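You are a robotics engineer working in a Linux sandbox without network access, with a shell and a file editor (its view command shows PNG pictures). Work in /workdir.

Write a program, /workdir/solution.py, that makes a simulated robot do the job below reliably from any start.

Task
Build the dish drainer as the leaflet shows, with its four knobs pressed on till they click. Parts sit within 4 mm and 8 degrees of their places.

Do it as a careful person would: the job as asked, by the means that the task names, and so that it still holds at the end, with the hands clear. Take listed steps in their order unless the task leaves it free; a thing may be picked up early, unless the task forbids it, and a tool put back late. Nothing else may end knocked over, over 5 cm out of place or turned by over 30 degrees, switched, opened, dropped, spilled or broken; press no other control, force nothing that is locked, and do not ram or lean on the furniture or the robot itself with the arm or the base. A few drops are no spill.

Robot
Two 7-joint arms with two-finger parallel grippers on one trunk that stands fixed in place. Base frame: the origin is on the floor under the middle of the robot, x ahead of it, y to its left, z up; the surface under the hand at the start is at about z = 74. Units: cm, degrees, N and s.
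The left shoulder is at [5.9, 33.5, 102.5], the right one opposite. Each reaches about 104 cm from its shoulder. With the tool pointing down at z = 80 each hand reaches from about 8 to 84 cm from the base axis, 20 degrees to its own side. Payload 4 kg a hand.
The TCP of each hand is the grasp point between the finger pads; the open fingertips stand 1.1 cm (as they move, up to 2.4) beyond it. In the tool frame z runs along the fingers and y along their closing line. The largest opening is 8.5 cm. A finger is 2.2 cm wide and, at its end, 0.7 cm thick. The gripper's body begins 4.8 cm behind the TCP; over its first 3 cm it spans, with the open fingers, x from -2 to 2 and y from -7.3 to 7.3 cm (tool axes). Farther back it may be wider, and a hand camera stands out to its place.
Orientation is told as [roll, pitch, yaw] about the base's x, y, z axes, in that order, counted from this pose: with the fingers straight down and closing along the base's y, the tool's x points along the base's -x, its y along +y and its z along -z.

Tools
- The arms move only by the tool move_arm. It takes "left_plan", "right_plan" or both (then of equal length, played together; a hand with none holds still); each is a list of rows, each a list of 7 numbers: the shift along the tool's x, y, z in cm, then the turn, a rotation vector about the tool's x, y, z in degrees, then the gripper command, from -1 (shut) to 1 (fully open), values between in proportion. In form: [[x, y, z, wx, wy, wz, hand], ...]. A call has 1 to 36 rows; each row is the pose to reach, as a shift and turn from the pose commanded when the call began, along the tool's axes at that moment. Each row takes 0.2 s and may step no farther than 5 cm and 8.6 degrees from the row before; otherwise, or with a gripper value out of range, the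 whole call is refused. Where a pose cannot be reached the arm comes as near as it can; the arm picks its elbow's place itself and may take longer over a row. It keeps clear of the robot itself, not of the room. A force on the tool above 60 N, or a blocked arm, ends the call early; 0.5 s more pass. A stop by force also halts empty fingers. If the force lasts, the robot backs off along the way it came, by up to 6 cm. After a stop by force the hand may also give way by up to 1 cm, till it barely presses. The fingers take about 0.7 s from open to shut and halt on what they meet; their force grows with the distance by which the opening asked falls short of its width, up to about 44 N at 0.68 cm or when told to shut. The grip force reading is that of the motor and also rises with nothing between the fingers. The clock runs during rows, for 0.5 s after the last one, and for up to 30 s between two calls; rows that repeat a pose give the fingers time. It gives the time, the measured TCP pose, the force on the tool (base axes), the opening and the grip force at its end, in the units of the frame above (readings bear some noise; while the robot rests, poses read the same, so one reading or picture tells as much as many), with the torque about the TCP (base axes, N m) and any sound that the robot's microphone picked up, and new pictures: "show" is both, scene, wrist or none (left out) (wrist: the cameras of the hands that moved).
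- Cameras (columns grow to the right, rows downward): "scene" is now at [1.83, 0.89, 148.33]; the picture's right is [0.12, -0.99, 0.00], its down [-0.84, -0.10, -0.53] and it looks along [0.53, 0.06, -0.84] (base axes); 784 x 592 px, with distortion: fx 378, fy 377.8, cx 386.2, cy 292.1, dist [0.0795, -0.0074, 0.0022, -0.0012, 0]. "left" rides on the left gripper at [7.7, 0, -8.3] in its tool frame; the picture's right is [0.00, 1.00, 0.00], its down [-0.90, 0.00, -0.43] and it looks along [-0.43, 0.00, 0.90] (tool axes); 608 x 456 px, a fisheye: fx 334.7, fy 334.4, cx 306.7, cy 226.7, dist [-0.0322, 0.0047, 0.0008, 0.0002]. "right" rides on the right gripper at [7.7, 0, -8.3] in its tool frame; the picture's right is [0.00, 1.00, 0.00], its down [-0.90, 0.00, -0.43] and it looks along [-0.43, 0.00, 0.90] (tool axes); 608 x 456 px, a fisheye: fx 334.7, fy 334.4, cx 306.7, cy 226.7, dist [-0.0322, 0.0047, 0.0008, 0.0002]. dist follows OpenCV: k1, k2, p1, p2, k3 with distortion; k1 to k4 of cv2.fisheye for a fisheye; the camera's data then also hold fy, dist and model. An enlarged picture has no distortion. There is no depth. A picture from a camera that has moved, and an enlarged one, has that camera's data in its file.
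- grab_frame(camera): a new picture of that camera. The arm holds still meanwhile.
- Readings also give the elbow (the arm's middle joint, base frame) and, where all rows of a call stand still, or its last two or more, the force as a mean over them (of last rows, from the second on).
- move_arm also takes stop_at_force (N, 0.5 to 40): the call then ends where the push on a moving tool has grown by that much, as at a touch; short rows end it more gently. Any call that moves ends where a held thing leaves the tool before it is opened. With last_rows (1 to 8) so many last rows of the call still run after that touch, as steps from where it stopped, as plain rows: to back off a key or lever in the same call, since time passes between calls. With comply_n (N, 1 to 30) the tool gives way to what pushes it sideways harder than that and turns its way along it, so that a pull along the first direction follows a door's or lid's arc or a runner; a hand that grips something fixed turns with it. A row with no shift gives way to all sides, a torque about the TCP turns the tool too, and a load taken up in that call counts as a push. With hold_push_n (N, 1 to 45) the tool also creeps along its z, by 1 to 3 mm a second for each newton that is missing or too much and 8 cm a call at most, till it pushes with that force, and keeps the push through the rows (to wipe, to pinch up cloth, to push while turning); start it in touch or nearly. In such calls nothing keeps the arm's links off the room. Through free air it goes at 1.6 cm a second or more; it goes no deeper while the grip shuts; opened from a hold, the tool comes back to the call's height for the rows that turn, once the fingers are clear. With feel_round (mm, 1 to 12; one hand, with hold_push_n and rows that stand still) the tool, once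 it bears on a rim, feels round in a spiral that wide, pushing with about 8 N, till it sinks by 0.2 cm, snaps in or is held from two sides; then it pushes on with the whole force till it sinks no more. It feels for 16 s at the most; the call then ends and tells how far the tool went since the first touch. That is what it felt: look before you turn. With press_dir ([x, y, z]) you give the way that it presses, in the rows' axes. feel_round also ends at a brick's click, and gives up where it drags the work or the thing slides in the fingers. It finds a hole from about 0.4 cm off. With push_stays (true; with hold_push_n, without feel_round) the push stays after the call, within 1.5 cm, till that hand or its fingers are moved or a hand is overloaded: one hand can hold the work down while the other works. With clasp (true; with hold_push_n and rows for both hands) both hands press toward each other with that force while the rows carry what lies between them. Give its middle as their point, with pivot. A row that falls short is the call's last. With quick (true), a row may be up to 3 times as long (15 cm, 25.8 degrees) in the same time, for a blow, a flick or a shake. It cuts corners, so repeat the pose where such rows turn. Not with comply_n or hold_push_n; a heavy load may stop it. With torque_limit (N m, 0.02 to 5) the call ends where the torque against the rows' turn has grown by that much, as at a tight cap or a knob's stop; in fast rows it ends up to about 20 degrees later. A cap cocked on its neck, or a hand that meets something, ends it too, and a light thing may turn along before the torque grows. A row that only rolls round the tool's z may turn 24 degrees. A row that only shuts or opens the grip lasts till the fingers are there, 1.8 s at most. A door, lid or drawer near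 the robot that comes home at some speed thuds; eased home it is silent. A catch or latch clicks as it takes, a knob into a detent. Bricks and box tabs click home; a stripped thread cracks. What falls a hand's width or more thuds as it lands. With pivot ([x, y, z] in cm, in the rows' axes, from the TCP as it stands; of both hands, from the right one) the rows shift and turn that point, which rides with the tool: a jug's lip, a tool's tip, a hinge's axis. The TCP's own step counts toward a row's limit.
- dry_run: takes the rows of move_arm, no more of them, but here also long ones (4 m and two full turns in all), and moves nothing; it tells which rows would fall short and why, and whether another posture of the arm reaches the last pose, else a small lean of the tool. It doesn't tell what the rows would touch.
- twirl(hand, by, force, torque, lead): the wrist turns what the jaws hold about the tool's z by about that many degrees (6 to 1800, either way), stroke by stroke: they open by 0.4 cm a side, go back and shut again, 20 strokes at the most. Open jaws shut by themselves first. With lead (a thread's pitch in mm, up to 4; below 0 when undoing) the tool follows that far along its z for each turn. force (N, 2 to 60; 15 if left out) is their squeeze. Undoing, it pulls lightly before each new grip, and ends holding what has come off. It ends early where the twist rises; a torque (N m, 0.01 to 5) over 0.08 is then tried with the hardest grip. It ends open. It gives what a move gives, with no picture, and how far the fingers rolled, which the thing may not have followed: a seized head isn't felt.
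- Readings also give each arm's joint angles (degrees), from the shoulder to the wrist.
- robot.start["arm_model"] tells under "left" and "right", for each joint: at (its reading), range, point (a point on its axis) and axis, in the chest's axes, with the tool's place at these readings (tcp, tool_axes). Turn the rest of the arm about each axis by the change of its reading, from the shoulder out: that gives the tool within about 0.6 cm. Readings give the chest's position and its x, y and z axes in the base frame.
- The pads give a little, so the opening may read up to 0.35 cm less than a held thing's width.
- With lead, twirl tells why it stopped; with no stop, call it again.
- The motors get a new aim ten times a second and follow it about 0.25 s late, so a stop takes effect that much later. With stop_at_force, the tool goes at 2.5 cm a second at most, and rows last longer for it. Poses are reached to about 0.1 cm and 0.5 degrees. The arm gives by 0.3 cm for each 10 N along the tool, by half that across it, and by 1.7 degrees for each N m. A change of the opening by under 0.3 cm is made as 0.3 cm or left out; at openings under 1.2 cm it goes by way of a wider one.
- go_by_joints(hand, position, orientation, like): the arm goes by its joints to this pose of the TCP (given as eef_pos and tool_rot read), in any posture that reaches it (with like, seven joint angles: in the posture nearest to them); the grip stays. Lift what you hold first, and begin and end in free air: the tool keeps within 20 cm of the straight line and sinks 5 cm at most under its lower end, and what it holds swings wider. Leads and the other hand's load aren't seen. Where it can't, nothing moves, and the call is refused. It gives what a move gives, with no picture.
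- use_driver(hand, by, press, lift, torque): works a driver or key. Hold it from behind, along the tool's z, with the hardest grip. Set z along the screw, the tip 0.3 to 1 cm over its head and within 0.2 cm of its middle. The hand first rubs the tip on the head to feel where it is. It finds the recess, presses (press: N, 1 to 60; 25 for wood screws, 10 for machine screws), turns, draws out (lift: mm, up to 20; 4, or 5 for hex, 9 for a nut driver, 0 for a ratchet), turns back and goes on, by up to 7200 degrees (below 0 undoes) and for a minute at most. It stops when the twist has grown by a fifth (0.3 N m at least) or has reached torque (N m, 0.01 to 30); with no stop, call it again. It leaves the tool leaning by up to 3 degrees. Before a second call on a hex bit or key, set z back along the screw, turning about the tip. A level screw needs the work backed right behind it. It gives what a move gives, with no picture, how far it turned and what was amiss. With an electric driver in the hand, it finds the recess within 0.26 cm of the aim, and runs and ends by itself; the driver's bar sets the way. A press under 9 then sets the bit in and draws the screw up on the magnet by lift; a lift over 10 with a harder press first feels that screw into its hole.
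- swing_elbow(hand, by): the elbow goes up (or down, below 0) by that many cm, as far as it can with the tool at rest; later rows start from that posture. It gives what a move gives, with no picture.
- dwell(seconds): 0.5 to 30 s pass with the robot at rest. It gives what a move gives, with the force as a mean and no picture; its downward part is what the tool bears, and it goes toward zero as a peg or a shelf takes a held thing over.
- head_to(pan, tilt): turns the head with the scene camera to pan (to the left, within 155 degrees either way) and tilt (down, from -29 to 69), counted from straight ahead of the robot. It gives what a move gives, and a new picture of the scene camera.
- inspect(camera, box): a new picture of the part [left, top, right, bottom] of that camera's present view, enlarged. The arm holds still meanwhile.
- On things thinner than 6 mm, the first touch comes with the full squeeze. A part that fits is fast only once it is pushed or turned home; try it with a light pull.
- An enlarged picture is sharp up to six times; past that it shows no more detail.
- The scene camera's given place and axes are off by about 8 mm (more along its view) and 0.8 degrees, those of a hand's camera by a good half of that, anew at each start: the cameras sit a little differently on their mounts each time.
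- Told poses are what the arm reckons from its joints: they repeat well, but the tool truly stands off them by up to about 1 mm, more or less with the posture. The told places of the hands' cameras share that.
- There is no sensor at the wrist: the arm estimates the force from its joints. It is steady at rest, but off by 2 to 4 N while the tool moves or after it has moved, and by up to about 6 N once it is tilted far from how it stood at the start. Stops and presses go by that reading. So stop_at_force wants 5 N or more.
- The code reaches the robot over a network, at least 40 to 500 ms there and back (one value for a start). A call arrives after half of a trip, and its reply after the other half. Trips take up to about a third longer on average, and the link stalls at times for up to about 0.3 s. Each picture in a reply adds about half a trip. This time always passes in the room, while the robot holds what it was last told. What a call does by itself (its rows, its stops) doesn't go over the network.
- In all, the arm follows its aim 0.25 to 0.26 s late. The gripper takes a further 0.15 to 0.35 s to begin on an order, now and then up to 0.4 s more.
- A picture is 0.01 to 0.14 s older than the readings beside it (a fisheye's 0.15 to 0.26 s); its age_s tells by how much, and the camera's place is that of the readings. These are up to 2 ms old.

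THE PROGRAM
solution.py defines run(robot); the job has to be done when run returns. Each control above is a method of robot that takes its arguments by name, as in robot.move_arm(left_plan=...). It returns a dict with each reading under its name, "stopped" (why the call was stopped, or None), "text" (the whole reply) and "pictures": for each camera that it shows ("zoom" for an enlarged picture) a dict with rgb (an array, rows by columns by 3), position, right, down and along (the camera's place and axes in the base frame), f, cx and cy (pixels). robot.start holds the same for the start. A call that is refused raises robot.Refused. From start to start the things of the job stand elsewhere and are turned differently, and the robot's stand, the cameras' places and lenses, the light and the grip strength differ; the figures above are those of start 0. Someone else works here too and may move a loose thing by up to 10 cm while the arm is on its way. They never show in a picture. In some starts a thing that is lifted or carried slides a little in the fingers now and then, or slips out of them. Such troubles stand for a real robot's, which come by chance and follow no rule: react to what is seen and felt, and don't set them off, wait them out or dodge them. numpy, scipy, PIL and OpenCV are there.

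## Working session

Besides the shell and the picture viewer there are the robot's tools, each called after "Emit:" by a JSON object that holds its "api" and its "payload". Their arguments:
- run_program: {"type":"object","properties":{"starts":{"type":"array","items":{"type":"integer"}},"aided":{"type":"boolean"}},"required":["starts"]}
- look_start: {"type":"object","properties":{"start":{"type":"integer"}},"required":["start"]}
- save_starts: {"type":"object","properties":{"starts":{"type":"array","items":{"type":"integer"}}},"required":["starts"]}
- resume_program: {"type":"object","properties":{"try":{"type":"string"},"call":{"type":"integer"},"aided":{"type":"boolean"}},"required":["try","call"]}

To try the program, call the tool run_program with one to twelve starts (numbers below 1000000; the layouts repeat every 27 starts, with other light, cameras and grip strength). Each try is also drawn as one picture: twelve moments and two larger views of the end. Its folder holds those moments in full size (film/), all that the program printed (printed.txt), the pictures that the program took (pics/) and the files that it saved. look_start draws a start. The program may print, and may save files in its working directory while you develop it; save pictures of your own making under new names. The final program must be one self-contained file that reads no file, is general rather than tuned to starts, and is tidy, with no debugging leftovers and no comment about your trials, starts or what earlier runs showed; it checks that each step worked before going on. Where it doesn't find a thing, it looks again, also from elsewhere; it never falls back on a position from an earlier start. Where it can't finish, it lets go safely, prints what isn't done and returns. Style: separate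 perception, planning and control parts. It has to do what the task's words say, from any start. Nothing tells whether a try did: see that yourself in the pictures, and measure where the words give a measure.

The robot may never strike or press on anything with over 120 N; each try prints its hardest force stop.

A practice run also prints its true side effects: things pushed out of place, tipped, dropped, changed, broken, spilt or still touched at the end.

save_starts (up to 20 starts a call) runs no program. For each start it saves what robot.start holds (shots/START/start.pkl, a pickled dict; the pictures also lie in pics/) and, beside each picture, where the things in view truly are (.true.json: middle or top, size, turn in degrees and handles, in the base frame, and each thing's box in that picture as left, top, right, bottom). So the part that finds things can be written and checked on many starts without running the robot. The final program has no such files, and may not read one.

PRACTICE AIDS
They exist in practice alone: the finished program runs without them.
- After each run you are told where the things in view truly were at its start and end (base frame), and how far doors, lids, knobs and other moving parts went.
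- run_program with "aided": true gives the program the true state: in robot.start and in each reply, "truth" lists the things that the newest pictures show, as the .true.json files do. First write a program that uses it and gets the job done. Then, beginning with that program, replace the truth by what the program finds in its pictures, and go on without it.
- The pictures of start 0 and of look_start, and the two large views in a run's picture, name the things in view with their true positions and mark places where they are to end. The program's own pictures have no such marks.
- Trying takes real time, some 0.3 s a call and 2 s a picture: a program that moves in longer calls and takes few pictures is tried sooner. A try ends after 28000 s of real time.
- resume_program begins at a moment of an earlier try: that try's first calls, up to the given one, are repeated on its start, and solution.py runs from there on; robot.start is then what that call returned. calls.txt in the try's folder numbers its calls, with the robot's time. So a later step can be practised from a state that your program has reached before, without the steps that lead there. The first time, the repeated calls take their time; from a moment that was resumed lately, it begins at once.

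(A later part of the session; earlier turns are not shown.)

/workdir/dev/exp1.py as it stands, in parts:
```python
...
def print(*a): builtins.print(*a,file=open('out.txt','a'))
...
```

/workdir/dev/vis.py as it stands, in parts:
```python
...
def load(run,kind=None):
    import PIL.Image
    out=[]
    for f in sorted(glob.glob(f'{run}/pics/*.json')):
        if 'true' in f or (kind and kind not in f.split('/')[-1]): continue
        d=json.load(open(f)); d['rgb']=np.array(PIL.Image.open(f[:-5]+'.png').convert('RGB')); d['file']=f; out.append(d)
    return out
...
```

Emit:
{"api": "run_program", "payload": {"starts": [0,1,8,10,11,13,15,21], "aided": true}}

```text
start 0: the program ran to its end; ended at 1608 s after 898 calls; force stops 0; side effects: none; picture: runs/014_start0/film.png
truly, at the start (base frame, cm): drip board middle [55.0, 9.8, 75.9], turned -92.0 degrees; plate hoop middle [46.1, 50.4, 79.3], turned -91.0 degrees; plate hoop middle [46.1, 45.9, 79.3], turned -91.0 degrees; plate hoop middle [46.0, 41.4, 79.3], turned -91.0 degrees; plate hoop middle [46.0, 36.9, 79.3], turned -91.0 degrees; plate hoop middle [45.9, 32.4, 79.3], turned -91.0 degrees; cutlery cup middle [62.3, 45.8, 79.4], turned 126.0 degrees; cutlery cup middle [70.9, 34.7, 76.8], turned -82.0 degrees; corner post middle [44.4, -13.5, 80.2], turned -90.0 degrees; corner post middle [51.4, -13.5, 80.2], turned -90.0 degrees; corner post middle [58.4, -13.5, 80.2], turned -90.0 degrees; corner post middle [65.4, -13.5, 80.2], turned -90.0 degrees; side rail middle [54.9, -26.0, 76.5], turned 0.0 degrees; side rail middle [54.9, -31.8, 76.5], turned 0.0 degrees; post knob middle [57.6, -36.9, 75.1], turned -11.0 degrees; post knob middle [37.5, -20.7, 75.1], turned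 79.0 degrees
truly, at the end (base frame, cm): drip board middle [55.0, 9.8, 75.9], turned -92.0 degrees; plate hoop middle [55.4, 21.6, 79.7], turned -92.0 degrees; plate hoop middle [55.3, 18.4, 79.7], turned -92.0 degrees; plate hoop middle [55.2, 15.2, 79.7], turned -92.0 degrees; plate hoop middle [55.0, 12.0, 79.7], turned -92.0 degrees; plate hoop middle [55.0, 8.8, 79.7], turned -92.0 degrees; cutlery cup middle [58.3, 1.4, 79.8], turned 86.0 degrees; cutlery cup middle [51.1, 1.6, 79.8], turned -70.0 degrees; corner post middle [46.3, 23.9, 80.6], turned -62.0 degrees; corner post middle [64.7, 23.2, 80.6], turned -58.0 degrees; corner post middle [45.3, -3.7, 80.6], turned -71.0 degrees; corner post middle [63.7, -4.3, 80.6], turned -78.0 degrees; side rail middle [64.2, 9.5, 83.9], turned 88.0 degrees; side rail middle [45.9, 10.2, 83.9], turned 88.0 degrees; post knob middle [64.7, 23.2, 85.3], turned -58.0 degrees; post knob middle [63.7, -4.3, 85.3], turned 86.0 degrees
Stopped because too much has gone wrong. Not done: 1 x knob.
calls 898 secs 2887

start 1: the program ran to its end; ended at 898 s after 537 calls; force stops 0; side effects: none; picture: runs/014_start1/film.png
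truly, at the start (base frame, cm): drip board middle [41.4, 9.0, 75.9], turned -90.0 degrees; plate hoop middle [30.9, 50.8, 79.3], turned -87.0 degrees; plate hoop middle [31.1, 46.3, 79.3], turned -87.0 degrees; plate hoop middle [31.3, 41.8, 79.3], turned -87.0 degrees; plate hoop middle [31.6, 37.3, 79.3], turned -87.0 degrees; plate hoop middle [31.8, 32.8, 79.3], turned -87.0 degrees; cutlery cup middle [49.8, 51.3, 79.4], turned -129.0 degrees; cutlery cup middle [44.4, 31.6, 79.4], turned 153.0 degrees; corner post middle [29.4, -13.5, 80.2], turned -90.0 degrees; corner post middle [36.4, -13.5, 80.2], turned -90.0 degrees; corner post middle [43.4, -13.5, 80.2], turned -90.0 degrees; corner post middle [50.4, -13.5, 80.2], turned -90.0 degrees; side rail middle [39.9, -26.0, 76.5], turned 0.0 degrees; side rail middle [39.9, -31.8, 76.5], turned 0.0 degrees; post knob middle [29.3, -8.3, 75.1], turned -36.0 degrees; post knob middle [19.9, -4.2, 74.9], turned 24.0 degrees
truly, at the end (base frame, cm): drip board middle [41.3, 9.0, 75.9], turned -91.0 degrees; plate hoop middle [41.3, 11.2, 79.7], turned -90.0 degrees; plate hoop middle [41.4, 20.8, 79.7], turned -90.0 degrees; plate hoop middle [41.3, 17.6, 79.7], turned -90.0 degrees; plate hoop middle [41.3, 14.3, 79.7], turned -90.0 degrees; plate hoop middle [41.3, 8.0, 79.7], turned -90.0 degrees; cutlery cup middle [37.7, 0.7, 79.8], turned -162.0 degrees; cutlery cup middle [44.8, 0.6, 79.8], turned 131.0 degrees; corner post middle [32.0, -4.8, 80.6], turned -80.0 degrees; corner post middle [32.2, 22.9, 80.6], turned -92.0 degrees; corner post middle [50.3, -4.9, 80.6], turned -90.0 degrees; corner post middle [50.6, 22.6, 80.6], turned -75.0 degrees; side rail middle [50.4, 8.9, 83.9], turned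 89.0 degrees; side rail middle [32.0, 9.1, 83.9], turned 89.0 degrees; post knob middle [29.3, -8.3, 75.1], turned -36.0 degrees; post knob middle [50.6, 22.6, 85.3], turned 59.0 degrees
Stopped because no hand can bring a knob to its place. Not done: 1 x knob.
calls 537 secs 1363

start 8: the program ran to its end; ended at 2237 s after 1028 calls; force stops 0; side effects: none; picture: runs/014_start8/film.png
truly, at the start (base frame, cm): drip board middle [44.6, 4.0, 75.9], turned -91.0 degrees; plate hoop middle [35.5, 44.2, 79.3], turned -92.0 degrees; plate hoop middle [35.4, 39.7, 79.3], turned -92.0 degrees; plate hoop middle [35.2, 35.3, 79.3], turned -92.0 degrees; plate hoop middle [35.1, 30.8, 79.3], turned -92.0 degrees; plate hoop middle [35.0, 26.3, 79.3], turned -92.0 degrees; cutlery cup middle [36.1, 52.7, 78.2], turned 100.0 degrees; cutlery cup middle [50.6, 34.6, 79.4], turned -7.0 degrees; corner post middle [34.4, -18.5, 80.2], turned -90.0 degrees; corner post middle [41.4, -18.5, 80.2], turned -90.0 degrees; corner post middle [48.4, -18.5, 80.2], turned -90.0 degrees; corner post middle [55.4, -18.5, 80.2], turned -90.0 degrees; side rail middle [44.9, -31.0, 76.5], turned 0.0 degrees; side rail middle [44.9, -36.8, 76.5], turned 0.0 degrees; post knob middle [24.0, -23.2, 74.9], turned -77.0 degrees; post knob middle [25.0, -18.9, 74.9], turned -28.0 degrees
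truly, at the end (base frame, cm): drip board middle [44.6, 4.0, 75.9], turned -91.0 degrees; plate hoop middle [44.6, 9.4, 79.7], turned -91.0 degrees; plate hoop middle [44.7, 12.6, 79.7], turned -91.0 degrees; plate hoop middle [44.8, 15.8, 79.7], turned -91.0 degrees; plate hoop middle [44.7, 6.2, 79.7], turned -91.0 degrees; plate hoop middle [44.5, 3.0, 79.7], turned -91.0 degrees; cutlery cup middle [40.8, -4.2, 79.8], turned 62.0 degrees; cutlery cup middle [48.0, -4.4, 79.8], turned -42.0 degrees; corner post middle [35.7, 18.0, 80.6], turned -89.0 degrees; corner post middle [35.1, -9.6, 80.6], turned -79.0 degrees; corner post middle [54.0, 17.6, 80.6], turned -75.0 degrees; corner post middle [53.5, -10.0, 80.6], turned -90.0 degrees; side rail middle [53.8, 3.8, 83.9], turned 89.0 degrees; side rail middle [35.3, 4.2, 83.9], turned 89.0 degrees; post knob middle [35.1, -9.5, 85.3], turned -92.0 degrees; post knob middle [35.7, 18.0, 85.3], turned 178.0 degrees
The drainer is built, and its four knobs have clicked.
calls 1028 secs 3837

start 10: the program ran to its end; ended at 757 s after 581 calls; force stops 0; side effects: none; picture: runs/014_start10/film.png
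truly, at the start (base frame, cm): drip board middle [41.5, -5.6, 75.9], turned -83.0 degrees; plate hoop middle [31.9, 34.5, 79.3], turned -90.0 degrees; plate hoop middle [31.9, 30.0, 79.3], turned -90.0 degrees; plate hoop middle [31.9, 25.5, 79.3], turned -90.0 degrees; plate hoop middle [31.9, 21.0, 79.3], turned -90.0 degrees; plate hoop middle [31.9, 16.5, 79.3], turned -90.0 degrees; cutlery cup middle [50.8, 46.0, 76.7], turned 180.0 degrees; cutlery cup middle [36.0, 42.4, 78.2], turned -139.0 degrees; corner post middle [29.4, -28.5, 80.2], turned -90.0 degrees; corner post middle [36.4, -28.5, 80.2], turned -90.0 degrees; corner post middle [43.4, -28.5, 80.2], turned -90.0 degrees; corner post middle [50.4, -28.5, 80.2], turned -90.0 degrees; side rail middle [39.9, -41.0, 76.5], turned 0.0 degrees; side rail middle [39.9, -46.8, 76.5], turned 0.0 degrees; post knob middle [25.2, -9.0, 74.9], turned -57.0 degrees; post knob middle [22.5, -15.8, 74.9], turned -146.0 degrees
truly, at the end (base frame, cm): drip board middle [41.5, -5.6, 75.9], turned -83.0 degrees; plate hoop middle [39.9, 6.1, 79.7], turned -82.0 degrees; plate hoop middle [40.4, 3.0, 79.7], turned -83.0 degrees; plate hoop middle [40.8, -0.2, 79.7], turned -82.0 degrees; plate hoop middle [41.2, -3.4, 79.7], turned -82.0 degrees; plate hoop middle [41.6, -6.5, 79.7], turned -83.0 degrees; cutlery cup middle [39.0, -14.3, 79.8], turned 48.0 degrees; cutlery cup middle [46.2, -13.3, 79.8], turned 177.0 degrees; corner post middle [30.6, 6.9, 80.6], turned -98.0 degrees; corner post middle [34.1, -20.4, 80.6], turned -82.0 degrees; corner post middle [52.4, -18.1, 80.6], turned -98.0 degrees; corner post middle [48.9, 9.3, 80.6], turned -53.0 degrees; side rail middle [50.7, -4.4, 83.9],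 turned -83.0 degrees; side rail middle [32.4, -6.7, 83.9], turned -83.0 degrees; post knob middle [48.9, 9.3, 85.3], turned 142.0 degrees; post knob middle [30.6, 6.9, 85.3], turned -153.0 degrees
The drainer is built, and its four knobs have clicked.
calls 581 secs 1255

start 11: the program ran to its end; ended at 746 s after 546 calls; force stops 0; side effects: none; picture: runs/014_start11/film.png
truly, at the start (base frame, cm): drip board middle [52.2, 10.4, 75.9], turned -91.0 degrees; plate hoop middle [43.6, 50.0, 79.3], turned -91.0 degrees; plate hoop middle [43.6, 45.5, 79.3], turned -91.0 degrees; plate hoop middle [43.5, 41.0, 79.3], turned -91.0 degrees; plate hoop middle [43.5, 36.5, 79.3], turned -91.0 degrees; plate hoop middle [43.5, 32.0, 79.3], turned -91.0 degrees; cutlery cup middle [45.0, 58.0, 78.2], turned 1.0 degrees; cutlery cup middle [32.3, 34.7, 78.8], turned -159.0 degrees; corner post middle [39.4, -13.5, 80.2], turned -90.0 degrees; corner post middle [46.4, -13.5, 80.2], turned -90.0 degrees; corner post middle [53.4, -13.5, 80.2], turned -90.0 degrees; corner post middle [60.4, -13.5, 80.2], turned -90.0 degrees; side rail middle [49.9, -26.0, 76.5], turned 0.0 degrees; side rail middle [49.9, -31.8, 76.5], turned 0.0 degrees; post knob middle [36.1, -20.5, 76.1], turned 142.0 degrees; post knob middle [34.6, -5.4, 74.9], turned -11.0 degrees
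truly, at the end (base frame, cm): drip board middle [52.2, 10.4, 75.9], turned -91.0 degrees; plate hoop middle [52.3, 22.2, 79.7], turned -91.0 degrees; plate hoop middle [52.3, 19.0, 79.7], turned -90.0 degrees; plate hoop middle [52.3, 15.9, 79.7], turned -91.0 degrees; plate hoop middle [52.3, 12.6, 79.7], turned -90.0 degrees; plate hoop middle [52.2, 9.4, 79.7], turned -90.0 degrees; cutlery cup middle [55.6, 2.1, 79.8], turned -53.0 degrees; cutlery cup middle [48.5, 2.2, 79.8], turned -85.0 degrees; corner post middle [43.2, 24.4, 80.6], turned -60.0 degrees; corner post middle [42.8, -3.2, 80.6], turned -92.0 degrees; corner post middle [61.6, 24.1, 80.6], turned -60.0 degrees; corner post middle [61.2, -3.5, 80.6], turned -90.0 degrees; side rail middle [61.4, 10.3, 83.9], turned 89.0 degrees; side rail middle [43.0, 10.6, 83.9], turned 89.0 degrees; post knob middle [43.2, 24.4, 85.3], turned -179.0 degrees; post knob middle [61.6, 24.1, 85.3], turned 37.0 degrees
The drainer is built, and its four knobs have clicked.
calls 546 secs 1149

start 13: the program ran to its end; ended at 109 s after 45 calls; force stops 0; side effects: none; picture: runs/014_start13/film.png
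truly, at the start (base frame, cm): drip board middle [41.1, -2.0, 75.9], turned -86.0 degrees; plate hoop middle [31.9, 38.0, 79.3], turned -91.0 degrees; plate hoop middle [31.8, 33.5, 79.3], turned -91.0 degrees; plate hoop middle [31.7, 29.0, 79.3], turned -91.0 degrees; plate hoop middle [31.6, 24.5, 79.3], turned -91.0 degrees; plate hoop middle [31.5, 20.0, 79.3], turned -91.0 degrees; cutlery cup middle [36.7, 48.2, 78.2], turned 46.0 degrees; cutlery cup middle [47.1, 27.5, 79.4], turned 131.0 degrees; corner post middle [29.4, -23.5, 80.2], turned -90.0 degrees; corner post middle [36.4, -23.5, 80.2], turned -90.0 degrees; corner post middle [43.4, -23.5, 80.2], turned -90.0 degrees; corner post middle [50.4, -23.5, 80.2], turned -90.0 degrees; side rail middle [39.9, -36.0, 76.5], turned 0.0 degrees; side rail middle [39.9, -41.8, 76.5], turned 0.0 degrees; post knob middle [20.7, -19.6, 74.9], turned -178.0 degrees; post knob middle [26.2, -15.2, 74.9], turned -36.0 degrees
truly, at the end (base frame, cm): drip board middle [41.1, -2.0, 75.9], turned -86.0 degrees; plate hoop middle [31.9, 38.0, 79.3], turned -91.0 degrees; plate hoop middle [31.8, 33.5, 79.3], turned -91.0 degrees; plate hoop middle [31.7, 29.0, 79.3], turned -91.0 degrees; plate hoop middle [31.6, 24.5, 79.3], turned -91.0 degrees; plate hoop middle [31.5, 20.0, 79.3], turned -91.0 degrees; cutlery cup middle [36.7, 48.2, 78.2], turned 46.0 degrees; cutlery cup middle [47.1, 27.5, 79.4], turned 131.0 degrees; corner post middle [29.4, -23.5, 80.2], turned -90.0 degrees; corner post middle [36.4, -23.5, 80.2], turned -90.0 degrees; corner post middle [43.4, -23.5, 80.2], turned -90.0 degrees; corner post middle [50.4, -23.5, 80.2], turned -90.0 degrees; side rail middle [39.9, -36.0, 76.5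], turned 0.0 degrees; side rail middle [39.9, -41.8, 76.5], turned 0.0 degrees; post knob middle [20.7, -19.6, 74.9], turned -178.0 degrees; post knob middle [26.2, -15.2, 74.9], turned -36.0 degrees
Stopped because the right hand's camera does not make out the board. Not done: the whole drainer.
calls 45 secs 121

start 15: the program ran to its end; ended at 1399 s after 715 calls; force stops 0; side effects: none; picture: runs/014_start15/film.png
truly, at the start (base frame, cm): drip board middle [42.4, 5.0, 75.9], turned -90.0 degrees; plate hoop middle [31.9, 44.5, 79.3], turned -90.0 degrees; plate hoop middle [31.9, 40.0, 79.3], turned -90.0 degrees; plate hoop middle [31.9, 35.5, 79.3], turned -90.0 degrees; plate hoop middle [31.9, 31.0, 79.3], turned -90.0 degrees; plate hoop middle [31.9, 26.5, 79.3], turned -90.0 degrees; cutlery cup middle [37.7, 52.8, 78.2], turned 166.0 degrees; cutlery cup middle [43.0, 32.7, 79.4], turned 50.0 degrees; corner post middle [29.0, -18.4, 80.2], turned -89.0 degrees; corner post middle [36.0, -18.3, 80.2], turned -89.0 degrees; corner post middle [43.0, -18.2, 80.2], turned -89.0 degrees; corner post middle [50.0, -18.1, 80.2], turned -89.0 degrees; side rail middle [39.7, -30.8, 76.5], turned 1.0 degrees; side rail middle [39.8, -36.6, 76.5], turned 1.0 degrees; post knob middle [38.9, -11.9, 74.9], turned -123.0 degrees; post knob middle [57.5, -26.3, 75.1], turned -75.0 degrees
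truly, at the end (base frame, cm): drip board middle [42.4, 5.0, 75.9], turned -90.0 degrees; plate hoop middle [42.3, 16.7, 79.7], turned -89.0 degrees; plate hoop middle [42.3, 13.6, 79.7], turned -89.0 degrees; plate hoop middle [42.3, 10.3, 79.7], turned -89.0 degrees; plate hoop middle [42.3, 7.2, 79.7], turned -90.0 degrees; plate hoop middle [42.5, 4.0, 79.7], turned -90.0 degrees; cutlery cup middle [38.9, -3.4, 79.8], turned 127.0 degrees; cutlery cup middle [46.1, -3.3, 79.8], turned 22.0 degrees; corner post middle [33.3, -8.9, 80.6], turned -88.0 degrees; corner post middle [33.1, 18.8, 80.6], turned -76.0 degrees; corner post middle [51.5, 18.8, 80.6], turned -59.0 degrees; corner post middle [51.6, -8.7, 80.6], turned -90.0 degrees; side rail middle [51.5, 5.1, 83.9], turned -90.0 degrees; side rail middle [33.1, 4.9, 83.9], turned -89.0 degrees; post knob middle [33.3, -8.9, 85.3], turned -149.0 degrees; post knob middle [51.6, -8.7, 85.3], turned 40.0 degrees
The drainer is built, and its four knobs have clicked.
calls 715 secs 2449

start 21: the program ran to its end; ended at 1134 s after 651 calls; force stops 0; side effects: none; picture: runs/014_start21/film.png
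truly, at the start (base frame, cm): drip board middle [55.7, 4.6, 75.9], turned -87.0 degrees; plate hoop middle [47.4, 44.9, 79.3], turned -94.0 degrees; plate hoop middle [47.2, 40.5, 79.3], turned -94.0 degrees; plate hoop middle [46.9, 36.0, 79.3], turned -94.0 degrees; plate hoop middle [46.6, 31.5, 79.3], turned -94.0 degrees; plate hoop middle [46.3, 27.0, 79.3], turned -94.0 degrees; cutlery cup middle [64.8, 50.1, 78.8], turned -8.0 degrees; cutlery cup middle [37.7, 17.2, 78.2], turned 98.0 degrees; corner post middle [44.4, -18.5, 80.2], turned -90.0 degrees; corner post middle [51.4, -18.5, 80.2], turned -90.0 degrees; corner post middle [58.4, -18.5, 80.2], turned -90.0 degrees; corner post middle [65.4, -18.5, 80.2], turned -90.0 degrees; side rail middle [54.9, -31.0, 76.5], turned 0.0 degrees; side rail middle [54.9, -36.8, 76.5], turned 0.0 degrees; post knob middle [67.7, -13.6, 75.1], turned 169.0 degrees; post knob middle [62.0, -16.9, 76.1], turned -88.0 degrees
truly, at the end (base frame, cm): drip board middle [55.7, 4.6, 75.9], turned -87.0 degrees; plate hoop middle [55.2, 16.4, 79.7], turned -87.0 degrees; plate hoop middle [55.3, 13.1, 79.7], turned -87.0 degrees; plate hoop middle [55.4, 10.0, 79.7], turned -87.0 degrees; plate hoop middle [55.7, 6.7, 79.7], turned -87.0 degrees; plate hoop middle [55.7, 3.5, 79.7], turned -87.0 degrees; cutlery cup middle [52.5, -3.9, 79.8], turned -62.0 degrees; cutlery cup middle [59.7, -3.6, 79.8], turned 75.0 degrees; corner post middle [64.2, 18.8, 80.6], turned -56.0 degrees; corner post middle [45.9, 17.9, 80.6], turned -82.0 degrees; corner post middle [47.1, -9.6, 80.6], turned -57.0 degrees; corner post middle [65.5, -8.8, 80.6], turned -87.0 degrees; side rail middle [64.9, 5.0, 83.9], turned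 -88.0 degrees; side rail middle [46.5, 4.2, 83.9], turned -88.0 degrees; post knob middle [65.5, -8.8, 85.3], turned 117.0 degrees; post knob middle [64.2, 18.8, 85.3], turned -101.0 degrees
The drainer is built, and its four knobs have clicked.
calls 651 secs 1695
```

```bash
cd /workdir && cat > dev/ev.sh <<'E'
#!/bin/bash
# ev.sh run [fromcall] [tocall]: events of a run, short
awk -v a=${2:-0} -v b=${3:-99999} '$1>=a && $1<=b' runs/$1/out.txt | grep -E '!!|confirm = False|insert = False|END|examine =|carry Leg|find |give_up|press_home|make_room|review|Trace|Error' | sed -E 's/ +/ /g; s/\[err[^]]*\] t[0-9]+\]//g; s/tilt 0\.[0-9] //' | cut -c1-${W:-150}
E
chmod +x dev/ev.sh; tail -12 /tmp/mem.log | head -8; grep Mem /tmp/mem.log | sort -k3 -n | tail -1; dev/ev.sh 014_start0 380 | head -70
```

```text
10:28:33
Mem:            3984         355        3566          13         308        3629
  RSS %CPU CMD
14648  0.5 /process_api --firecracker-init --addr 0.0.0.0:2024 --max-ws-buffer-size 32768 --block-lo
10:29:33
Mem:            3984         475        2673          13        1081        3509
Mem:            3984        1357        1872          13        1001        2627
 385 785 confirm = False cup [50.88 1.77 79.57]  cup [ 0.08 -0.09 -0.13 0.09 0.15 -0. ] sup 0.34 seen 1.5
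 389 794 carry Leg(cup [50.88 1.77 79.77]  left grip 0 tilt 0/0 -> [51.09 1.65 75.52] d1.0 cost 4.0)
 398 825 examine = gone
 399 827 find cup [50.88 1.77 79.77]
 417 870 carry Leg(post [ 51.13 -13.52 80.13]  placed left grip 0 tilt 0/0 -> [64.77 23.53 75.52] d2.2 cost 4.8)
 418 872 carry !! Mishap the arm does not reach there
 420 875 carry Leg(post [ 51.13 -13.52 80.13]  placed left grip 0 tilt 0/0 -> [64.77 23.53 75.52] d2.2 cost 4.8)
 422 876 carry !! Mishap the arm does not reach there
 424 880 carry Leg(post [ 51.13 -13.52 80.13]  placed left grip 0 tilt 0/0 -> [64.77 23.53 75.52] d2.2 cost 4.8)
 448 976 carry Leg(post [ 44.13 -13.52 80.13]  placed left grip 0 tilt 0/0 -> [46.3 24.21 75.52] d2.2 cost 4.8)
 449 978 carry !! Mishap the arm does not reach there
 451 981 carry Leg(post [ 44.13 -13.52 80.13]  placed left grip 0 tilt 0/0 -> [46.3 24.21 75.52] d2.2 cost 4.8)
 452 983 carry !! Mishap the arm does not reach there
 454 986 carry Leg(post [ 44.13 -13.52 80.13]  placed left grip 0 tilt 0/0 -> [46.3 24.21 75.52] d2.2 cost 4.8)
 455 988 carry !! Mishap the arm does not reach there
 457 991 carry Leg(post [ 44.13 -13.52 80.13]  placed left grip 0 tilt 0/0 -> [46.3 24.21 75.52] d2.2 cost 4.8)
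 459 992 carry !! Mishap the arm does not reach there
 461 996 carry Leg(post [ 44.13 -13.52 80.13]  placed left grip 0 tilt 0/0 -> [46.3 24.21 75.52] d2.2 cost 4.8)
 463 998 carry !! Mishap the arm does not reach there
 465 1002 carry Leg(post [ 44.13 -13.52 80.13]  placed left grip 0 tilt 0/0 -> [46.3 24.21 75.52] d2.2 cost 4.8)
 467 1003 carry !! Mishap the arm does not reach there
 469 1007 carry Leg(post [ 44.13 -13.52 80.13]  placed left grip 0 tilt 0/0 -> [46.3 24.21 75.52] d2.2 cost 4.9)
 492 1057 carry Leg(post [ 58.13 -13.53 80.13]  placed right grip 0 tilt 0/0 -> [45.27 -3.7 75.52] d2.2 cost 4.3)
 517 1158 carry Leg(post [ 65.13 -13.53 80.13]  placed right grip 0 tilt 0/0 -> [63.73 -4.38 75.52] d2.2 cost 4.2)
 544 1223 carry Leg(rail [ 54.62 -26.03 76.43]  placed right grip 14 tilt 15/15 -> [64.25 9.57 83.3 ] d2.2 cost 5.3)
 567 1272 carry Leg(rail [ 54.62 -31.83 76.43]  placed right grip 0 tilt 0/0 -> [45.79 10.25 83.3 ] d2.2 cost 4.9)
 590 1335 carry Leg(knob [ 57.53 -37.08 74.94] tilt 84.6  right grip 4 tilt 50/35 -> [ 42.62 -22.12 75.13] d0.0 cost 16.0)
 595 1365 examine = knob [ 57.55 -36.93 75.02] tilt 90.0 
 598 1406 carry Leg(knob [ 57.55 -36.93 75.02] tilt 90.0  right grip 4 tilt 55/35 -> [ 42.62 -22.12 75.13] d0.0 cost 16.5)
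 624 1496 carry Leg(knob [ 42.66 -22.12 76.03]  left grip 0 tilt 0/0 -> [64.77 23.53 84.3 ] d1.2 cost 5.0)
 625 1498 carry !! Mishap the arm does not reach there
 627 1504 carry Leg(knob [ 42.66 -22.12 76.03]  left grip 0 tilt 0/0 -> [64.77 23.53 84.3 ] d1.2 cost 5.0)
 629 1506 carry !! Mishap the arm does not reach there
 631 1512 carry Leg(knob [ 42.66 -22.12 76.03]  left grip 0 tilt 0/0 -> [64.77 23.53 84.3 ] d1.2 cost 5.1)
 658 1622 carry Leg(knob [ 37.12 -20.63 75.64] tilt 90.4  right grip 5 tilt 47/45 -> [37.5 20. 73.93] d0.0 cost 18.4)
 663 1659 examine = knob [ 37.32 -20.77 75.02] tilt 90.0 
 666 1687 carry Leg(knob [ 37.32 -20.77 75.02] tilt 90.0  left grip 4 tilt 55/35 -> [37.5 2. 73.93] d0.0 cost 16.0)
 667 1706 carry !! Mishap the arm does not reach there
 669 1731 carry Leg(knob [ 37.32 -20.77 75.02] tilt 90.0  left grip 5 tilt 45/45 -> [ 42.62 -22.12 75.13] d0.0 cost 16.6)
 670 1755 carry !! Mishap the arm does not reach there
 672 1780 carry Leg(knob [ 74.82 -20.42 74.98] tilt 95.5  right grip 6 tilt 50/45 -> [37.5 14. 73.93] d0.0 cost 18.4)
 677 1824 examine = knob [ 75.04 -20.38 74.83] 
 681 1843 carry Leg(knob [ 75.04 -20.38 74.83]  right grip 1 tilt 15/15 -> [46.3 24.21 84.3 ] d1.2 cost 6.9)
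 708 1949 carry Leg(knob [ 37.32 -20.77 75.02] tilt 90.0  left grip 10 tilt 15/15 -> [ 41.99 -22.75 76.2 ] d0.0 cost 21.7)
 710 1963 carry !! Mishap the arm does not reach there
 712 1978 carry Leg(knob [ 37.32 -20.77 75.02] tilt 90.0  left grip 9 tilt 15/15 -> [ 41.99 -22.75 76.2 ] d0.0 cost 21.8)
 713 1992 carry !! Mishap the arm does not reach there
 715 2008 carry Leg(knob [ 37.32 -20.77 75.02] tilt 90.0  left grip 10 tilt 15/15 -> [ 49.52 -22.12 76.2 ] d0.0 cost 21.9)
 720 2033 confirm = False knob [ 37.32 -20.77 75.02] tilt 90.0  knob [ 0.06 -0.06 0.01 -0.01 -0.1 0.2 ] sup 0.44 seen 1.0
 720 2033 carry !! Mishap the knob is not where it was
 723 2055 carry Leg(knob [ 37.32 -20.77 75.02] tilt 90.0  left grip 10 tilt 15/15 -> [ 49.52 -22.12 76.2 ] d0.0 cost 21.9)
 728 2088 examine = knob [ 37.31 -20.76 75.02] tilt 90.0 
 731 2110 carry Leg(knob [ 37.31 -20.76 75.02] tilt 90.0  right grip 12 tilt 0/0 -> [ 63.63 -18.23 76.2 ] d0.0 cost 21.5)
 733 2124 carry !! Mishap the arm does not reach there
 735 2139 carry Leg(knob [ 37.31 -20.76 75.02] tilt 90.0  right grip 12 tilt 0/0 -> [ 49.52 -22.12 76.2 ] d0.0 cost 21.5)
 759 2221 carry Leg(knob [ 48.61 -22.2 76.2 ] tilt 90.0  left grip 4 tilt 55/35 -> [ 54.63 -19.13 75.13] d0.0 cost 14.9)
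 760 2228 carry !! Mishap the arm does not reach there
 762 2242 carry Leg(knob [ 48.61 -22.2 76.2 ] tilt 90.0  left grip 5 tilt 45/45 -> [ 48.62 -22.12 75.13] d0.0 cost 15.6)
 763 2252 carry !! Mishap the arm does not reach there
 765 2271 carry Leg(knob [ 48.61 -22.2 76.2 ] tilt 90.0  right grip 12 tilt 0/0 -> [ 55.52 -25.13 76.2 ] d0.0 cost 21.0)
 789 2349 carry Leg(knob [ 54.77 -25.09 76.2 ] tilt 90.0  left grip 4 tilt 55/35 -> [ 54.63 -19.13 75.13] d0.0 cost 14.8)
 790 2357 carry !! Mishap the arm does not reach there
 792 2374 carry Leg(knob [ 54.77 -25.09 76.2 ] tilt 90.0  left grip 5 tilt 45/45 -> [ 54.62 -25.13 75.13] d0.0 cost 15.6)
 793 2386 carry !! Mishap the arm does not reach there
 795 2408 carry Leg(knob [ 54.77 -25.09 76.2 ] tilt 90.0  right grip 12 tilt 0/0 -> [ 64.53 -19.13 76.2 ] d0.0 cost 20.9)
 819 2490 carry Leg(knob [ 63.61 -19.16 76.2 ] tilt 90.0  left grip 4 tilt 55/35 -> [ 63.63 -19.13 75.13] d0.0 cost 14.5)
 821 2499 carry !! Mishap the arm does not reach there
 823 2513 carry Leg(knob [ 63.61 -19.16 76.2 ] tilt 90.0  left grip 4 tilt 55/35 -> [ 63.63 -19.13 75.13] d0.0 cost 14.5)
 825 2523 carry !! Mishap the arm does not reach there
 827 2548 carry Leg(knob [ 63.61 -19.16 76.2 ] tilt 90.0  left grip 4 tilt 55/35 -> [ 54.63 -19.13 75.13] d0.0 cost 14.7)
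```

```bash
cd /workdir && cat runs/01[34]_*/out.txt | grep dry_run | sed -E 's/.*(left|right) hand would fall short: row ([0-9]+)[0-9, ]*\(row [0-9]+:/\1 r\2/' | cut -c1-120 | sed -E 's/\(1 is at the shoulder\)//' | awk '{print}' | head -60; W=170 dev/ev.sh 014_start0 0 400 | grep -v "carry Leg(hoop"
```

```text
left r14 joint 4, 7 at its end ; short by 1.3 cm and 142.0 degrees; another posture of the arm rea
left r14 joint 6, 7 at its end ; short by 0.3 cm and 25.0 degrees; another posture of the arm']
left r28 the arm would meet the robot's body; short by 0.6 cm and 99.0 degrees; another posture of the arm reaches the l
left r14 the arm would meet the robot's body; short by 0.6 cm and 65.0 degrees; another posture of "]
left r2 joint 2, 6, 7 at its end ; short by 0.2 cm and 8.0 degrees; a']
left r3 joint 6, 7 at its end ; short by 0.3 cm and 3.0 degrees; another posture of the ']
left r4 joint 2, 6, 7 at its end ; short by 0.3 cm and 5.0 degrees; another posture of ']
right r15 joint 7 at its end ; short by 0.6 cm and 67.0 degrees; another posture of the arm reach'
left r19 joint 5, 7 at its end ; short by 1.7 cm and 5.0 degrees; another posture of ']
left r14 joint 5, 7 at its end ; short by 1.9 cm and 8.0 degrees; another posture']
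left r19 joint 5, 7 at its end ; short by 1.1 cm and 4.0 degrees; another']
left r21 joint 5, 7 at its end ; short by 0.9 cm and 3.0 degrees; another posture of the arm reach
left r9 joint 5, 7 at its end ; short by 2.0 cm and 7.0 degrees; another posture of the ar']
left r13 joint 5, 7 at its end ; short by 1.0 cm and 6.0 degrees;']
left r14 joint 5, 7 at its end ; short by 0.7 cm and 4.0 degrees; another posture of the ']
left r12 joint 5, 7 at its end ; short by 0.8']
left r21 joint 5, 7 at its end ; short by 2.5 cm and 6.0 degrees; another posture']
left r14 joint 5, 7 at its end ; short by 1.7 cm and 7.0 degrees; another posture']
left r15 the arm would meet the robot's body; short by 3.5 cm and 6.0 degrees; another posture of the a"]
left r7 joint 5, 7 at its end ; short by 2.1 cm and 9.0 degrees; another posture of ']
left r9 joint 5, 7 at its end ; short by 4.0 cm and 14.0 degrees; another posture of the a']
left r8 joint 5, 7 at its end ; short by 2.9 cm and 12.0 degrees; another posture of th']
right r28 joint 7 at its end ; short by 0.2 cm and 58.0 degrees; another posture of the arm reache
left r15 the arm would meet the robot's body; short by 3.8 cm and 6.0 degrees; another posture of the a"]
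left r7 joint 5, 7 at its end ; short by 0.7 cm and 4.0 degrees; another posture of the ']
left r16 the arm would meet the robot's body; short by 3.6 cm and 6.0 degrees; another posture of the a"]
left r7 joint 5, 7 at its end ; short by 0.4 cm and 2.0 degrees; another posture of the ']
left r7 joint 5, 7 at its end ; short by 1.4 cm and 6.0 degrees; another posture of the ']
left r7 joint 5, 7 at its end ; short by 2.7 cm and 13.0 degrees; another posture of the']
left r8 joint 5, 7 at its end ; short by 3.1 cm and 13.0 degrees; another posture of the ar']
left r7 joint 5, 7 at its end ; short by 2.2 cm and 11.0 degrees; another posture of the']
left r7 joint 5, 7 at its end ; short by 2.3 cm and 11.0 degrees; another posture of the']
right r28 joint 7 at its end ; short by 0.5 cm and 89.0 degrees; another posture of the arm reache
left r28 joint 6, 7 at its end ; short by 0.3 cm and 62.0 degrees; another posture of the arm reac
right r28 joint 7 at its end ; short by 0.7 cm and 93.0 degrees; another posture of the arm reache
left r28 joint 7 at its end ; short by 0.2 cm and 58.0 degrees; another posture of the arm reaches
left r14 joint 7 at its end ; short by 0.8 cm and 68.0 degrees; another postu']
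right r14 joint 6, 7 at its end ; short by 0.1 cm and 8.0 degrees; another posture of the arm reac
right r28 joint 7 at its end ; short by 0.6 cm and 85.0 degrees; another posture of the arm reache
left r15 the arm would meet the robot's body; short by 0.9 cm and 82.0 degrees; another posture of the arm reaches the l
left r14 the arm would meet the robot's body; short by 0.7 cm and 73.0 degrees; another posture of the arm reac"]
right r15 joint 4 at its end ; short by 1.3 cm and 158.0 degrees; another posture of ']
left r20 the arm would meet the robot's body; short by 6.3 cm and 0.0 degrees; another posture of the arm reaches the la
left r14 joint 6, 7 at its end ; short by 1.9 cm and 7.0 degrees; another']
left r18 joint 4, 5 at its end ; short by 1.2 cm and 133.0 degrees; another posture o']
right r14 joint 6, 7 at its end ; short by 0.6 cm and 65.0 degrees; another posture of the arm rea
right r14 the arm would meet the robot's body; short by 0.7 cm and 78.0 degrees; another posture of the arm reaches the 
right r14 the arm would meet the robot's body; short by 0.8 cm and 82.0 degrees; another posture of the arm reaches the 
right r14 the arm would meet the robot's body; short by 0.6 cm and 73.0 degrees; another posture of the arm reaches the 
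left r15 the arm would meet the robot's body; short by 0.8 cm and 78.0 degrees; another posture of the arm reaches "]
left r14 the arm would meet the robot's body; short by 0.6 cm and 71.0 degrees; another posture of the "]
left r14 the arm would meet the robot's body; short by 0.5 cm and 59.0 degrees; another posture"]
left r15 joint 7 at its end ; short by 0.6 cm and 85.0 degrees; another posture of the arm reache'
right r14 joint 6, 7 at its end ; short by 0.3 cm and 24.0 degrees; another posture of th']
right r14 joint 6, 7 at its end ; short by 0.2 cm and 12.0 degrees; another posture of the arm rea
right r15 joint 6, 7 at its end ; short by 0.1 cm and 4.0 degrees; another posture of the arm reac
left r15 the arm would meet the robot's body; short by 1.4 cm and 108.0 degrees; another posture of the arm reaches the 
right r12 joint 5, 7 at its end ; short by 1.2 cm and 7.0 degrees; anothe']
right r13 joint 5, 7 at its end ; short by 0.7 cm and 4.0 degrees; another posture of the arm']
right r11 joint 5, 7 at its end ; short by 0.3 cm']
 159 358 carry Leg(cup [62.7 46.11 78.75]  left grip 0 tilt 0/0 -> [58.2 1.36 75.53] d1.0 cost 4.9)
 164 375 examine = cup [62.32 45.78 79.38] 
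 167 382 carry Leg(cup [62.32 45.78 79.38]  left grip 0 tilt 0/0 -> [58.2 1.36 75.53] d1.0 cost 4.9)
 190 431 carry Leg(cup [70.92 34.58 76.7 ] tilt 89.4  left grip 6 tilt 44/45 -> [50.99 1.62 75.53] d1.0 cost 8.1)
 195 445 examine = cup [71.01 34.65 76.72] tilt 90.0 
 197 449 carry Leg(cup [71.01 34.65 76.72] tilt 90.0  left grip 6 tilt 47/45 -> [50.99 1.62 75.53] d1.0 cost 8.1)
 201 459 carry !! Mishap the hand did not get through
 203 462 carry Leg(cup [71.01 34.65 76.72] tilt 90.0  left grip 5 tilt 45/45 -> [51.02 1.61 75.53] d1.0 cost 8.3)
 204 464 carry !! Mishap the arm does not reach there
 206 467 carry Leg(cup [71.01 34.65 76.72] tilt 90.0  left grip 6 tilt 47/45 -> [51.02 1.61 75.53] d1.0 cost 8.6)
 207 467 carry !! Mishap the arm does not reach there
 209 470 carry Leg(cup [71.01 34.65 76.72] tilt 90.0  left grip 4 tilt 60/30 -> [51.03 1.61 75.53] d1.0 cost 8.8)
 210 470 carry !! Mishap the arm does not reach there
 212 473 carry Leg(cup [71.01 34.65 76.72] tilt 90.0  right grip 4 tilt 61/30 -> [51.02 1.61 75.53] d1.0 cost 9.2)
 213 475 carry !! Mishap the hand did not get through
 215 478 carry Leg(cup [71.01 34.65 76.72] tilt 90.0  right grip 4 tilt 61/30 -> [51. 1.62 75.53] d1.0 cost 9.2)
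 216 480 carry !! Mishap the hand did not get through
 218 483 carry Leg(cup [71.01 34.65 76.72] tilt 90.0  right grip 4 tilt 61/30 -> [51. 1.62 75.53] d1.0 cost 9.2)
 219 485 carry !! Mishap the hand did not get through
 221 488 carry Leg(cup [71.01 34.65 76.72] tilt 90.0  right grip 4 tilt 61/30 -> [51. 1.62 75.53] d1.0 cost 9.2)
 222 490 carry !! Mishap the hand did not get through
 224 493 carry Leg(cup [71.01 34.65 76.72] tilt 90.0  right grip 4 tilt 61/30 -> [51. 1.62 75.53] d1.0 cost 9.2)
 225 495 carry !! Mishap the hand did not get through
 227 498 carry Leg(cup [71.01 34.65 76.72] tilt 90.0  right grip 4 tilt 61/30 -> [51. 1.62 75.53] d1.0 cost 9.2)
 228 500 carry !! Mishap the hand did not get through
 230 503 carry Leg(cup [71.01 34.65 76.72] tilt 90.0  right grip 4 tilt 61/30 -> [51. 1.62 75.53] d1.0 cost 9.2)
 231 505 carry !! Mishap the hand did not get through
 233 508 carry Leg(cup [71.01 34.65 76.72] tilt 90.0  right grip 4 tilt 61/30 -> [51. 1.62 75.53] d1.0 cost 9.2)
 234 510 carry !! Mishap the hand did not get through
 236 514 carry Leg(cup [71.01 34.65 76.72] tilt 90.0  right grip 4 tilt 61/30 -> [51. 1.62 75.53] d1.0 cost 9.2)
 237 516 carry !! Mishap the hand did not get through
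 239 520 carry Leg(cup [71.01 34.65 76.72] tilt 90.0  right grip 4 tilt 61/30 -> [51.01 1.62 75.53] d1.0 cost 9.2)
 240 522 carry !! Mishap the hand did not get through
 242 525 carry Leg(cup [71.01 34.65 76.72] tilt 90.0  right grip 4 tilt 61/30 -> [51. 1.62 75.53] d1.0 cost 9.2)
 243 527 carry !! Mishap the hand did not get through
 245 530 carry Leg(cup [71.01 34.65 76.72] tilt 90.0  right grip 4 tilt 61/30 -> [51. 1.62 75.53] d1.0 cost 9.2)
 246 532 carry !! Mishap the hand did not get through
 248 535 carry Leg(cup [71.01 34.65 76.72] tilt 90.0  right grip 4 tilt 61/30 -> [51. 1.62 75.53] d1.0 cost 9.2)
 249 537 carry !! Mishap the hand did not get through
 251 540 carry Leg(cup [71.01 34.65 76.72] tilt 90.0  right grip 4 tilt 61/30 -> [51.01 1.62 75.53] d1.0 cost 9.2)
 252 542 carry !! Mishap the hand did not get through
 254 545 carry Leg(cup [71.01 34.65 76.72] tilt 90.0  right grip 4 tilt 61/30 -> [51.02 1.62 75.53] d1.0 cost 9.2)
 255 547 carry !! Mishap the hand did not get through
 257 550 carry Leg(cup [71.01 34.65 76.72] tilt 90.0  right grip 4 tilt 61/30 -> [51.06 1.63 75.52] d1.0 cost 9.2)
 258 552 carry !! Mishap the hand did not get through
 260 555 carry Leg(cup [71.01 34.65 76.72] tilt 90.0  right grip 4 tilt 61/30 -> [51.09 1.65 75.52] d1.0 cost 9.2)
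 261 557 carry !! Mishap the hand did not get through
 264 561 advance !! Mishap the hand did not get through
 267 566 advance !! Mishap the hand did not get through
 270 570 advance !! Mishap the hand did not get through
 273 575 advance !! Mishap the hand did not get through
 276 580 advance !! Mishap the hand did not get through
 279 585 advance !! Mishap the hand did not get through
 282 590 advance !! Mishap the hand did not get through
 285 594 advance !! Mishap the hand did not get through
 288 599 advance !! Mishap the hand did not get through
 291 603 advance !! Mishap the hand did not get through
 294 607 advance !! Mishap the hand did not get through
 297 611 advance !! Mishap the hand did not get through
 300 616 advance !! Mishap the hand did not get through
 303 620 advance !! Mishap the hand did not get through
 306 625 advance !! Mishap the hand did not get through
 309 630 advance !! Mishap the hand did not get through
 312 635 advance !! Mishap the hand did not get through
 315 640 advance !! Mishap the hand did not get through
 318 644 advance !! Mishap the hand did not get through
 321 649 advance !! Mishap the hand did not get through
 324 654 advance !! Mishap the hand did not get through
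 327 659 advance !! Mishap the hand did not get through
 330 664 advance !! Mishap the hand did not get through
 333 669 advance !! Mishap the hand did not get through
 336 673 advance !! Mishap the hand did not get through
 339 677 advance !! Mishap the hand did not get through
 342 681 advance !! Mishap the hand did not get through
 345 686 advance !! Mishap the hand did not get through
 348 690 advance !! Mishap the hand did not get through
 351 695 advance !! Mishap the hand did not get through
 354 699 advance !! Mishap the hand did not get through
 358 707 carry Leg(cup [71.01 34.65 76.72] tilt 90.0  right grip 4 tilt 61/30 -> [51.09 1.65 75.52] d1.0 cost 9.2)
 360 710 carry !! Mishap the arm does not reach there
 363 715 carry Leg(cup [71.01 34.65 76.72] tilt 90.0  right grip 4 tilt 61/30 -> [51.09 1.65 75.52] d1.0 cost 9.2)
 385 785 confirm = False cup [50.88 1.77 79.57]  cup [ 0.08 -0.09 -0.13 0.09 0.15 -0. ] sup 0.34 seen 1.5
 389 794 carry Leg(cup [50.88 1.77 79.77]  left grip 0 tilt 0/0 -> [51.09 1.65 75.52] d1.0 cost 4.0)
 398 825 examine = gone
 399 827 find cup [50.88 1.77 79.77]
```

```bash
cd /workdir && awk '$1>=197 && $1<=216' runs/014_start0/out.txt | cut -c1-330; sed -n '198,216p' runs/014_start0/calls.txt | cut -c1-200; python -c "
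import pickle
s=pickle.load(open('shots/0/start.pkl','rb'))
import numpy as np
np.set_printoptions(precision=3,suppress=True)
for k,v in s['arm_model']['left'].items(): print(k,np.array(v))
print(s['arm_model']['right']['range'],s['arm_model']['right']['axis'], s['arm_model']['right']['at'])
print(s['text'])
"; ls runs/014_start0
```

```text
 197   449   carry Leg(cup [71.01 34.65 76.72] tilt 90.0 [err [ 0.11 -0.05 -0.08] t90] left grip 6 tilt 47/45 -> [50.99  1.62 75.53] d1.0 cost 8.1)
 201   459      > move_arm {} [63.92, 31.99, 83.29] [-0.3, -1.2, 1.6] ['left hand out of reach, approached as far as the arm can: row 18 (row 18: joint 2, 7 at its end (1 is at the shoulder); short by 0.2 cm and 4.0 degrees)', "left joints allow a turn about the tool's z of: [0.0, -360.0]", 'the left forearm leant on something, 
 201   459   carry !! Mishap the hand did not get through
 203   462   carry Leg(cup [71.01 34.65 76.72] tilt 90.0 [err [ 0.11 -0.05 -0.08] t90] left grip 5 tilt 45/45 -> [51.02  1.61 75.53] d1.0 cost 8.3)
 204   464      > dry_run {} None None ['left hand would fall short: row 2, 3, 4, 5, 6, 7, 8, 9, 10, 11, 12, 13, 14, 15 (row 2: joint 2, 6, 7 at its end (1 is at the shoulder); short by 0.2 cm and 8.0 degrees; a']
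 204   464   carry !! Mishap the arm does not reach there
 206   467   carry Leg(cup [71.01 34.65 76.72] tilt 90.0 [err [ 0.11 -0.05 -0.08] t90] left grip 6 tilt 47/45 -> [51.02  1.61 75.53] d1.0 cost 8.6)
 207   467      > dry_run {} None None ['left hand would fall short: row 3, 4, 5, 6, 7, 8, 9, 10, 11 (row 3: joint 6, 7 at its end (1 is at the shoulder); short by 0.3 cm and 3.0 degrees; another posture of the ']
 207   467   carry !! Mishap the arm does not reach there
 209   470   carry Leg(cup [71.01 34.65 76.72] tilt 90.0 [err [ 0.11 -0.05 -0.08] t90] left grip 4 tilt 60/30 -> [51.03  1.61 75.53] d1.0 cost 8.8)
 210   470      > dry_run {} None None ['left hand would fall short: row 4, 5, 6, 7, 8, 9, 10, 11, 12 (row 4: joint 2, 6, 7 at its end (1 is at the shoulder); short by 0.3 cm and 5.0 degrees; another posture of ']
 210   470   carry !! Mishap the arm does not reach there
 212   473   carry Leg(cup [71.01 34.65 76.72] tilt 90.0 [err [ 0.11 -0.05 -0.08] t90] right grip 4 tilt 61/30 -> [51.02  1.61 75.53] d1.0 cost 9.2)
 213   475      > move_arm {} [61.14, 34.08, 85.92] [0.4, -0.7, 1.1] ['left hand out of reach, approached as far as the arm can: row 3 (row 3: joint 6, 7 at its end (1 is at the shoulder); short by 1.3 cm and 3.0 degrees)', "left joints allow a turn about the tool's z of: [0.0, -360.0]", 'the left forearm leant on something, up 
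 213   475   carry !! Mishap the hand did not get through
 215   478   carry Leg(cup [71.01 34.65 76.72] tilt 90.0 [err [ 0.11 -0.05 -0.08] t90] right grip 4 tilt 61/30 -> [51.    1.62 75.53] d1.0 cost 9.2)
 216   480      > move_arm {} [61.04, 34.19, 86.03] [-0.1, -0.7, -0.1] ['left hand out of reach, approached as far as the arm can: row 2 (row 2: joint 6, 7 at its end (1 is at the shoulder); short by 2.6 cm and 6.0 degrees)', "left joints allow a turn about the tool's z of: [0.0, -360.0]", 'hardest press of base, trunk or arm so
 216   480   carry !! Mishap the hand did not get through
198 313.5 s dry_run
199 313.8 s dry_run
200 318.7 s move_arm
201 323.1 s move_arm
202 323.4 s inspect
203 323.8 s inspect
204 324.6 s dry_run
205 324.9 s inspect
206 325.4 s inspect
207 326.2 s dry_run
208 326.5 s inspect
209 327.0 s inspect
210 327.7 s dry_run
211 328.1 s inspect
212 328.6 s inspect
213 330.6 s move_arm
214 330.9 s inspect
215 331.3 s inspect
216 333.0 s move_arm
at [ -7.09  30.04 -43.08  77.67  20.39  80.01 144.5 ]
range [[-175.  175.]
 [-126.  126.]
 [-175.  175.]
 [   2.  145.]
 [-175.  175.]
 [-117.  117.]
 [-175.  175.]]
point [[  6.    33.   -12.84]
 [  5.93  33.53   0.  ]
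 [ 16.31  35.47  18.21]
 [ 26.44  36.26  36.64]
 [ 42.83  23.81  33.27]
 [ 51.31  17.73  31.44]
 [ 51.33  17.73  14.7 ]]
axis [[ 0.     0.    -1.   ]
 [-0.123  0.992  0.   ]
 [ 0.497  0.062  0.866]
 [ 0.497  0.798 -0.342]
 [ 0.801 -0.573 -0.172]
 [ 0.582  0.814  0.002]
 [ 0.002  0.001 -1.   ]]
slides [False False False False False False False]
tcp [51.35 17.73  0.49]
tool_axes [[-1.     0.001 -0.002]
 [ 0.001  1.     0.001]
 [ 0.002  0.001 -1.   ]]
[[-175.0, 175.0], [-126.0, 126.0], [-175.0, 175.0], [2.0, 145.0], [-175.0, 175.0], [-117.0, 117.0], [-175.0, 175.0]] [[0.0, 0.0, 1.0], [0.3389, 0.9408, 0.0], [-0.4651, 0.1675, -0.8693], [-0.4599, 0.7934, 0.3989], [-0.7948, -0.568, 0.2135], [-0.5813, 0.8137, 0.0008], [0.0002, -0.0009, 1.0]] [-19.81, 29.62, -53.8, 84.9, 24.05, 77.65, 144.53]
time: 0.0
left_eef_pos: [51.33, 17.75, 102.98]
left_tool_rot: [0.0, -0.1, 0.0]
left_wrist_force: [0.0, 0.0, 0.0]
left_wrist_torque: [0.0, 0.0, 0.0]
left_grip_width: 8.53
left_grasp_force: 0.1
left_joint angles: [-7.1, 30.0, -43.1, 77.7, 20.4, 80.0, 144.5]
left_elbow: [26.4, 36.32, 139.11]
right_eef_pos: [49.55, -22.21, 101.93]
right_tool_rot: [0.1, 0.0, 0.1]
right_wrist_force: [0.0, 0.0, 0.0]
right_wrist_torque: [0.0, 0.0, 0.0]
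right_grip_width: 8.53
right_grasp_force: 0.1
right_joint angles: [-19.8, 29.6, -53.8, 84.9, 24.1, 77.7, 144.5]
right_elbow: [24.89, -40.62, 139.31]
chest position: [-0.0, 0.01, 102.48]
chest axes: [[1.0, 0.0004, 0.0], [-0.0004, 1.0, 0.0], [0.0, 0.0, 1.0]]
head pan, tilt: [6.8, 57.7]
calls.txt
d
film
film.png
out.txt
pics
printed.txt
solution.py
```

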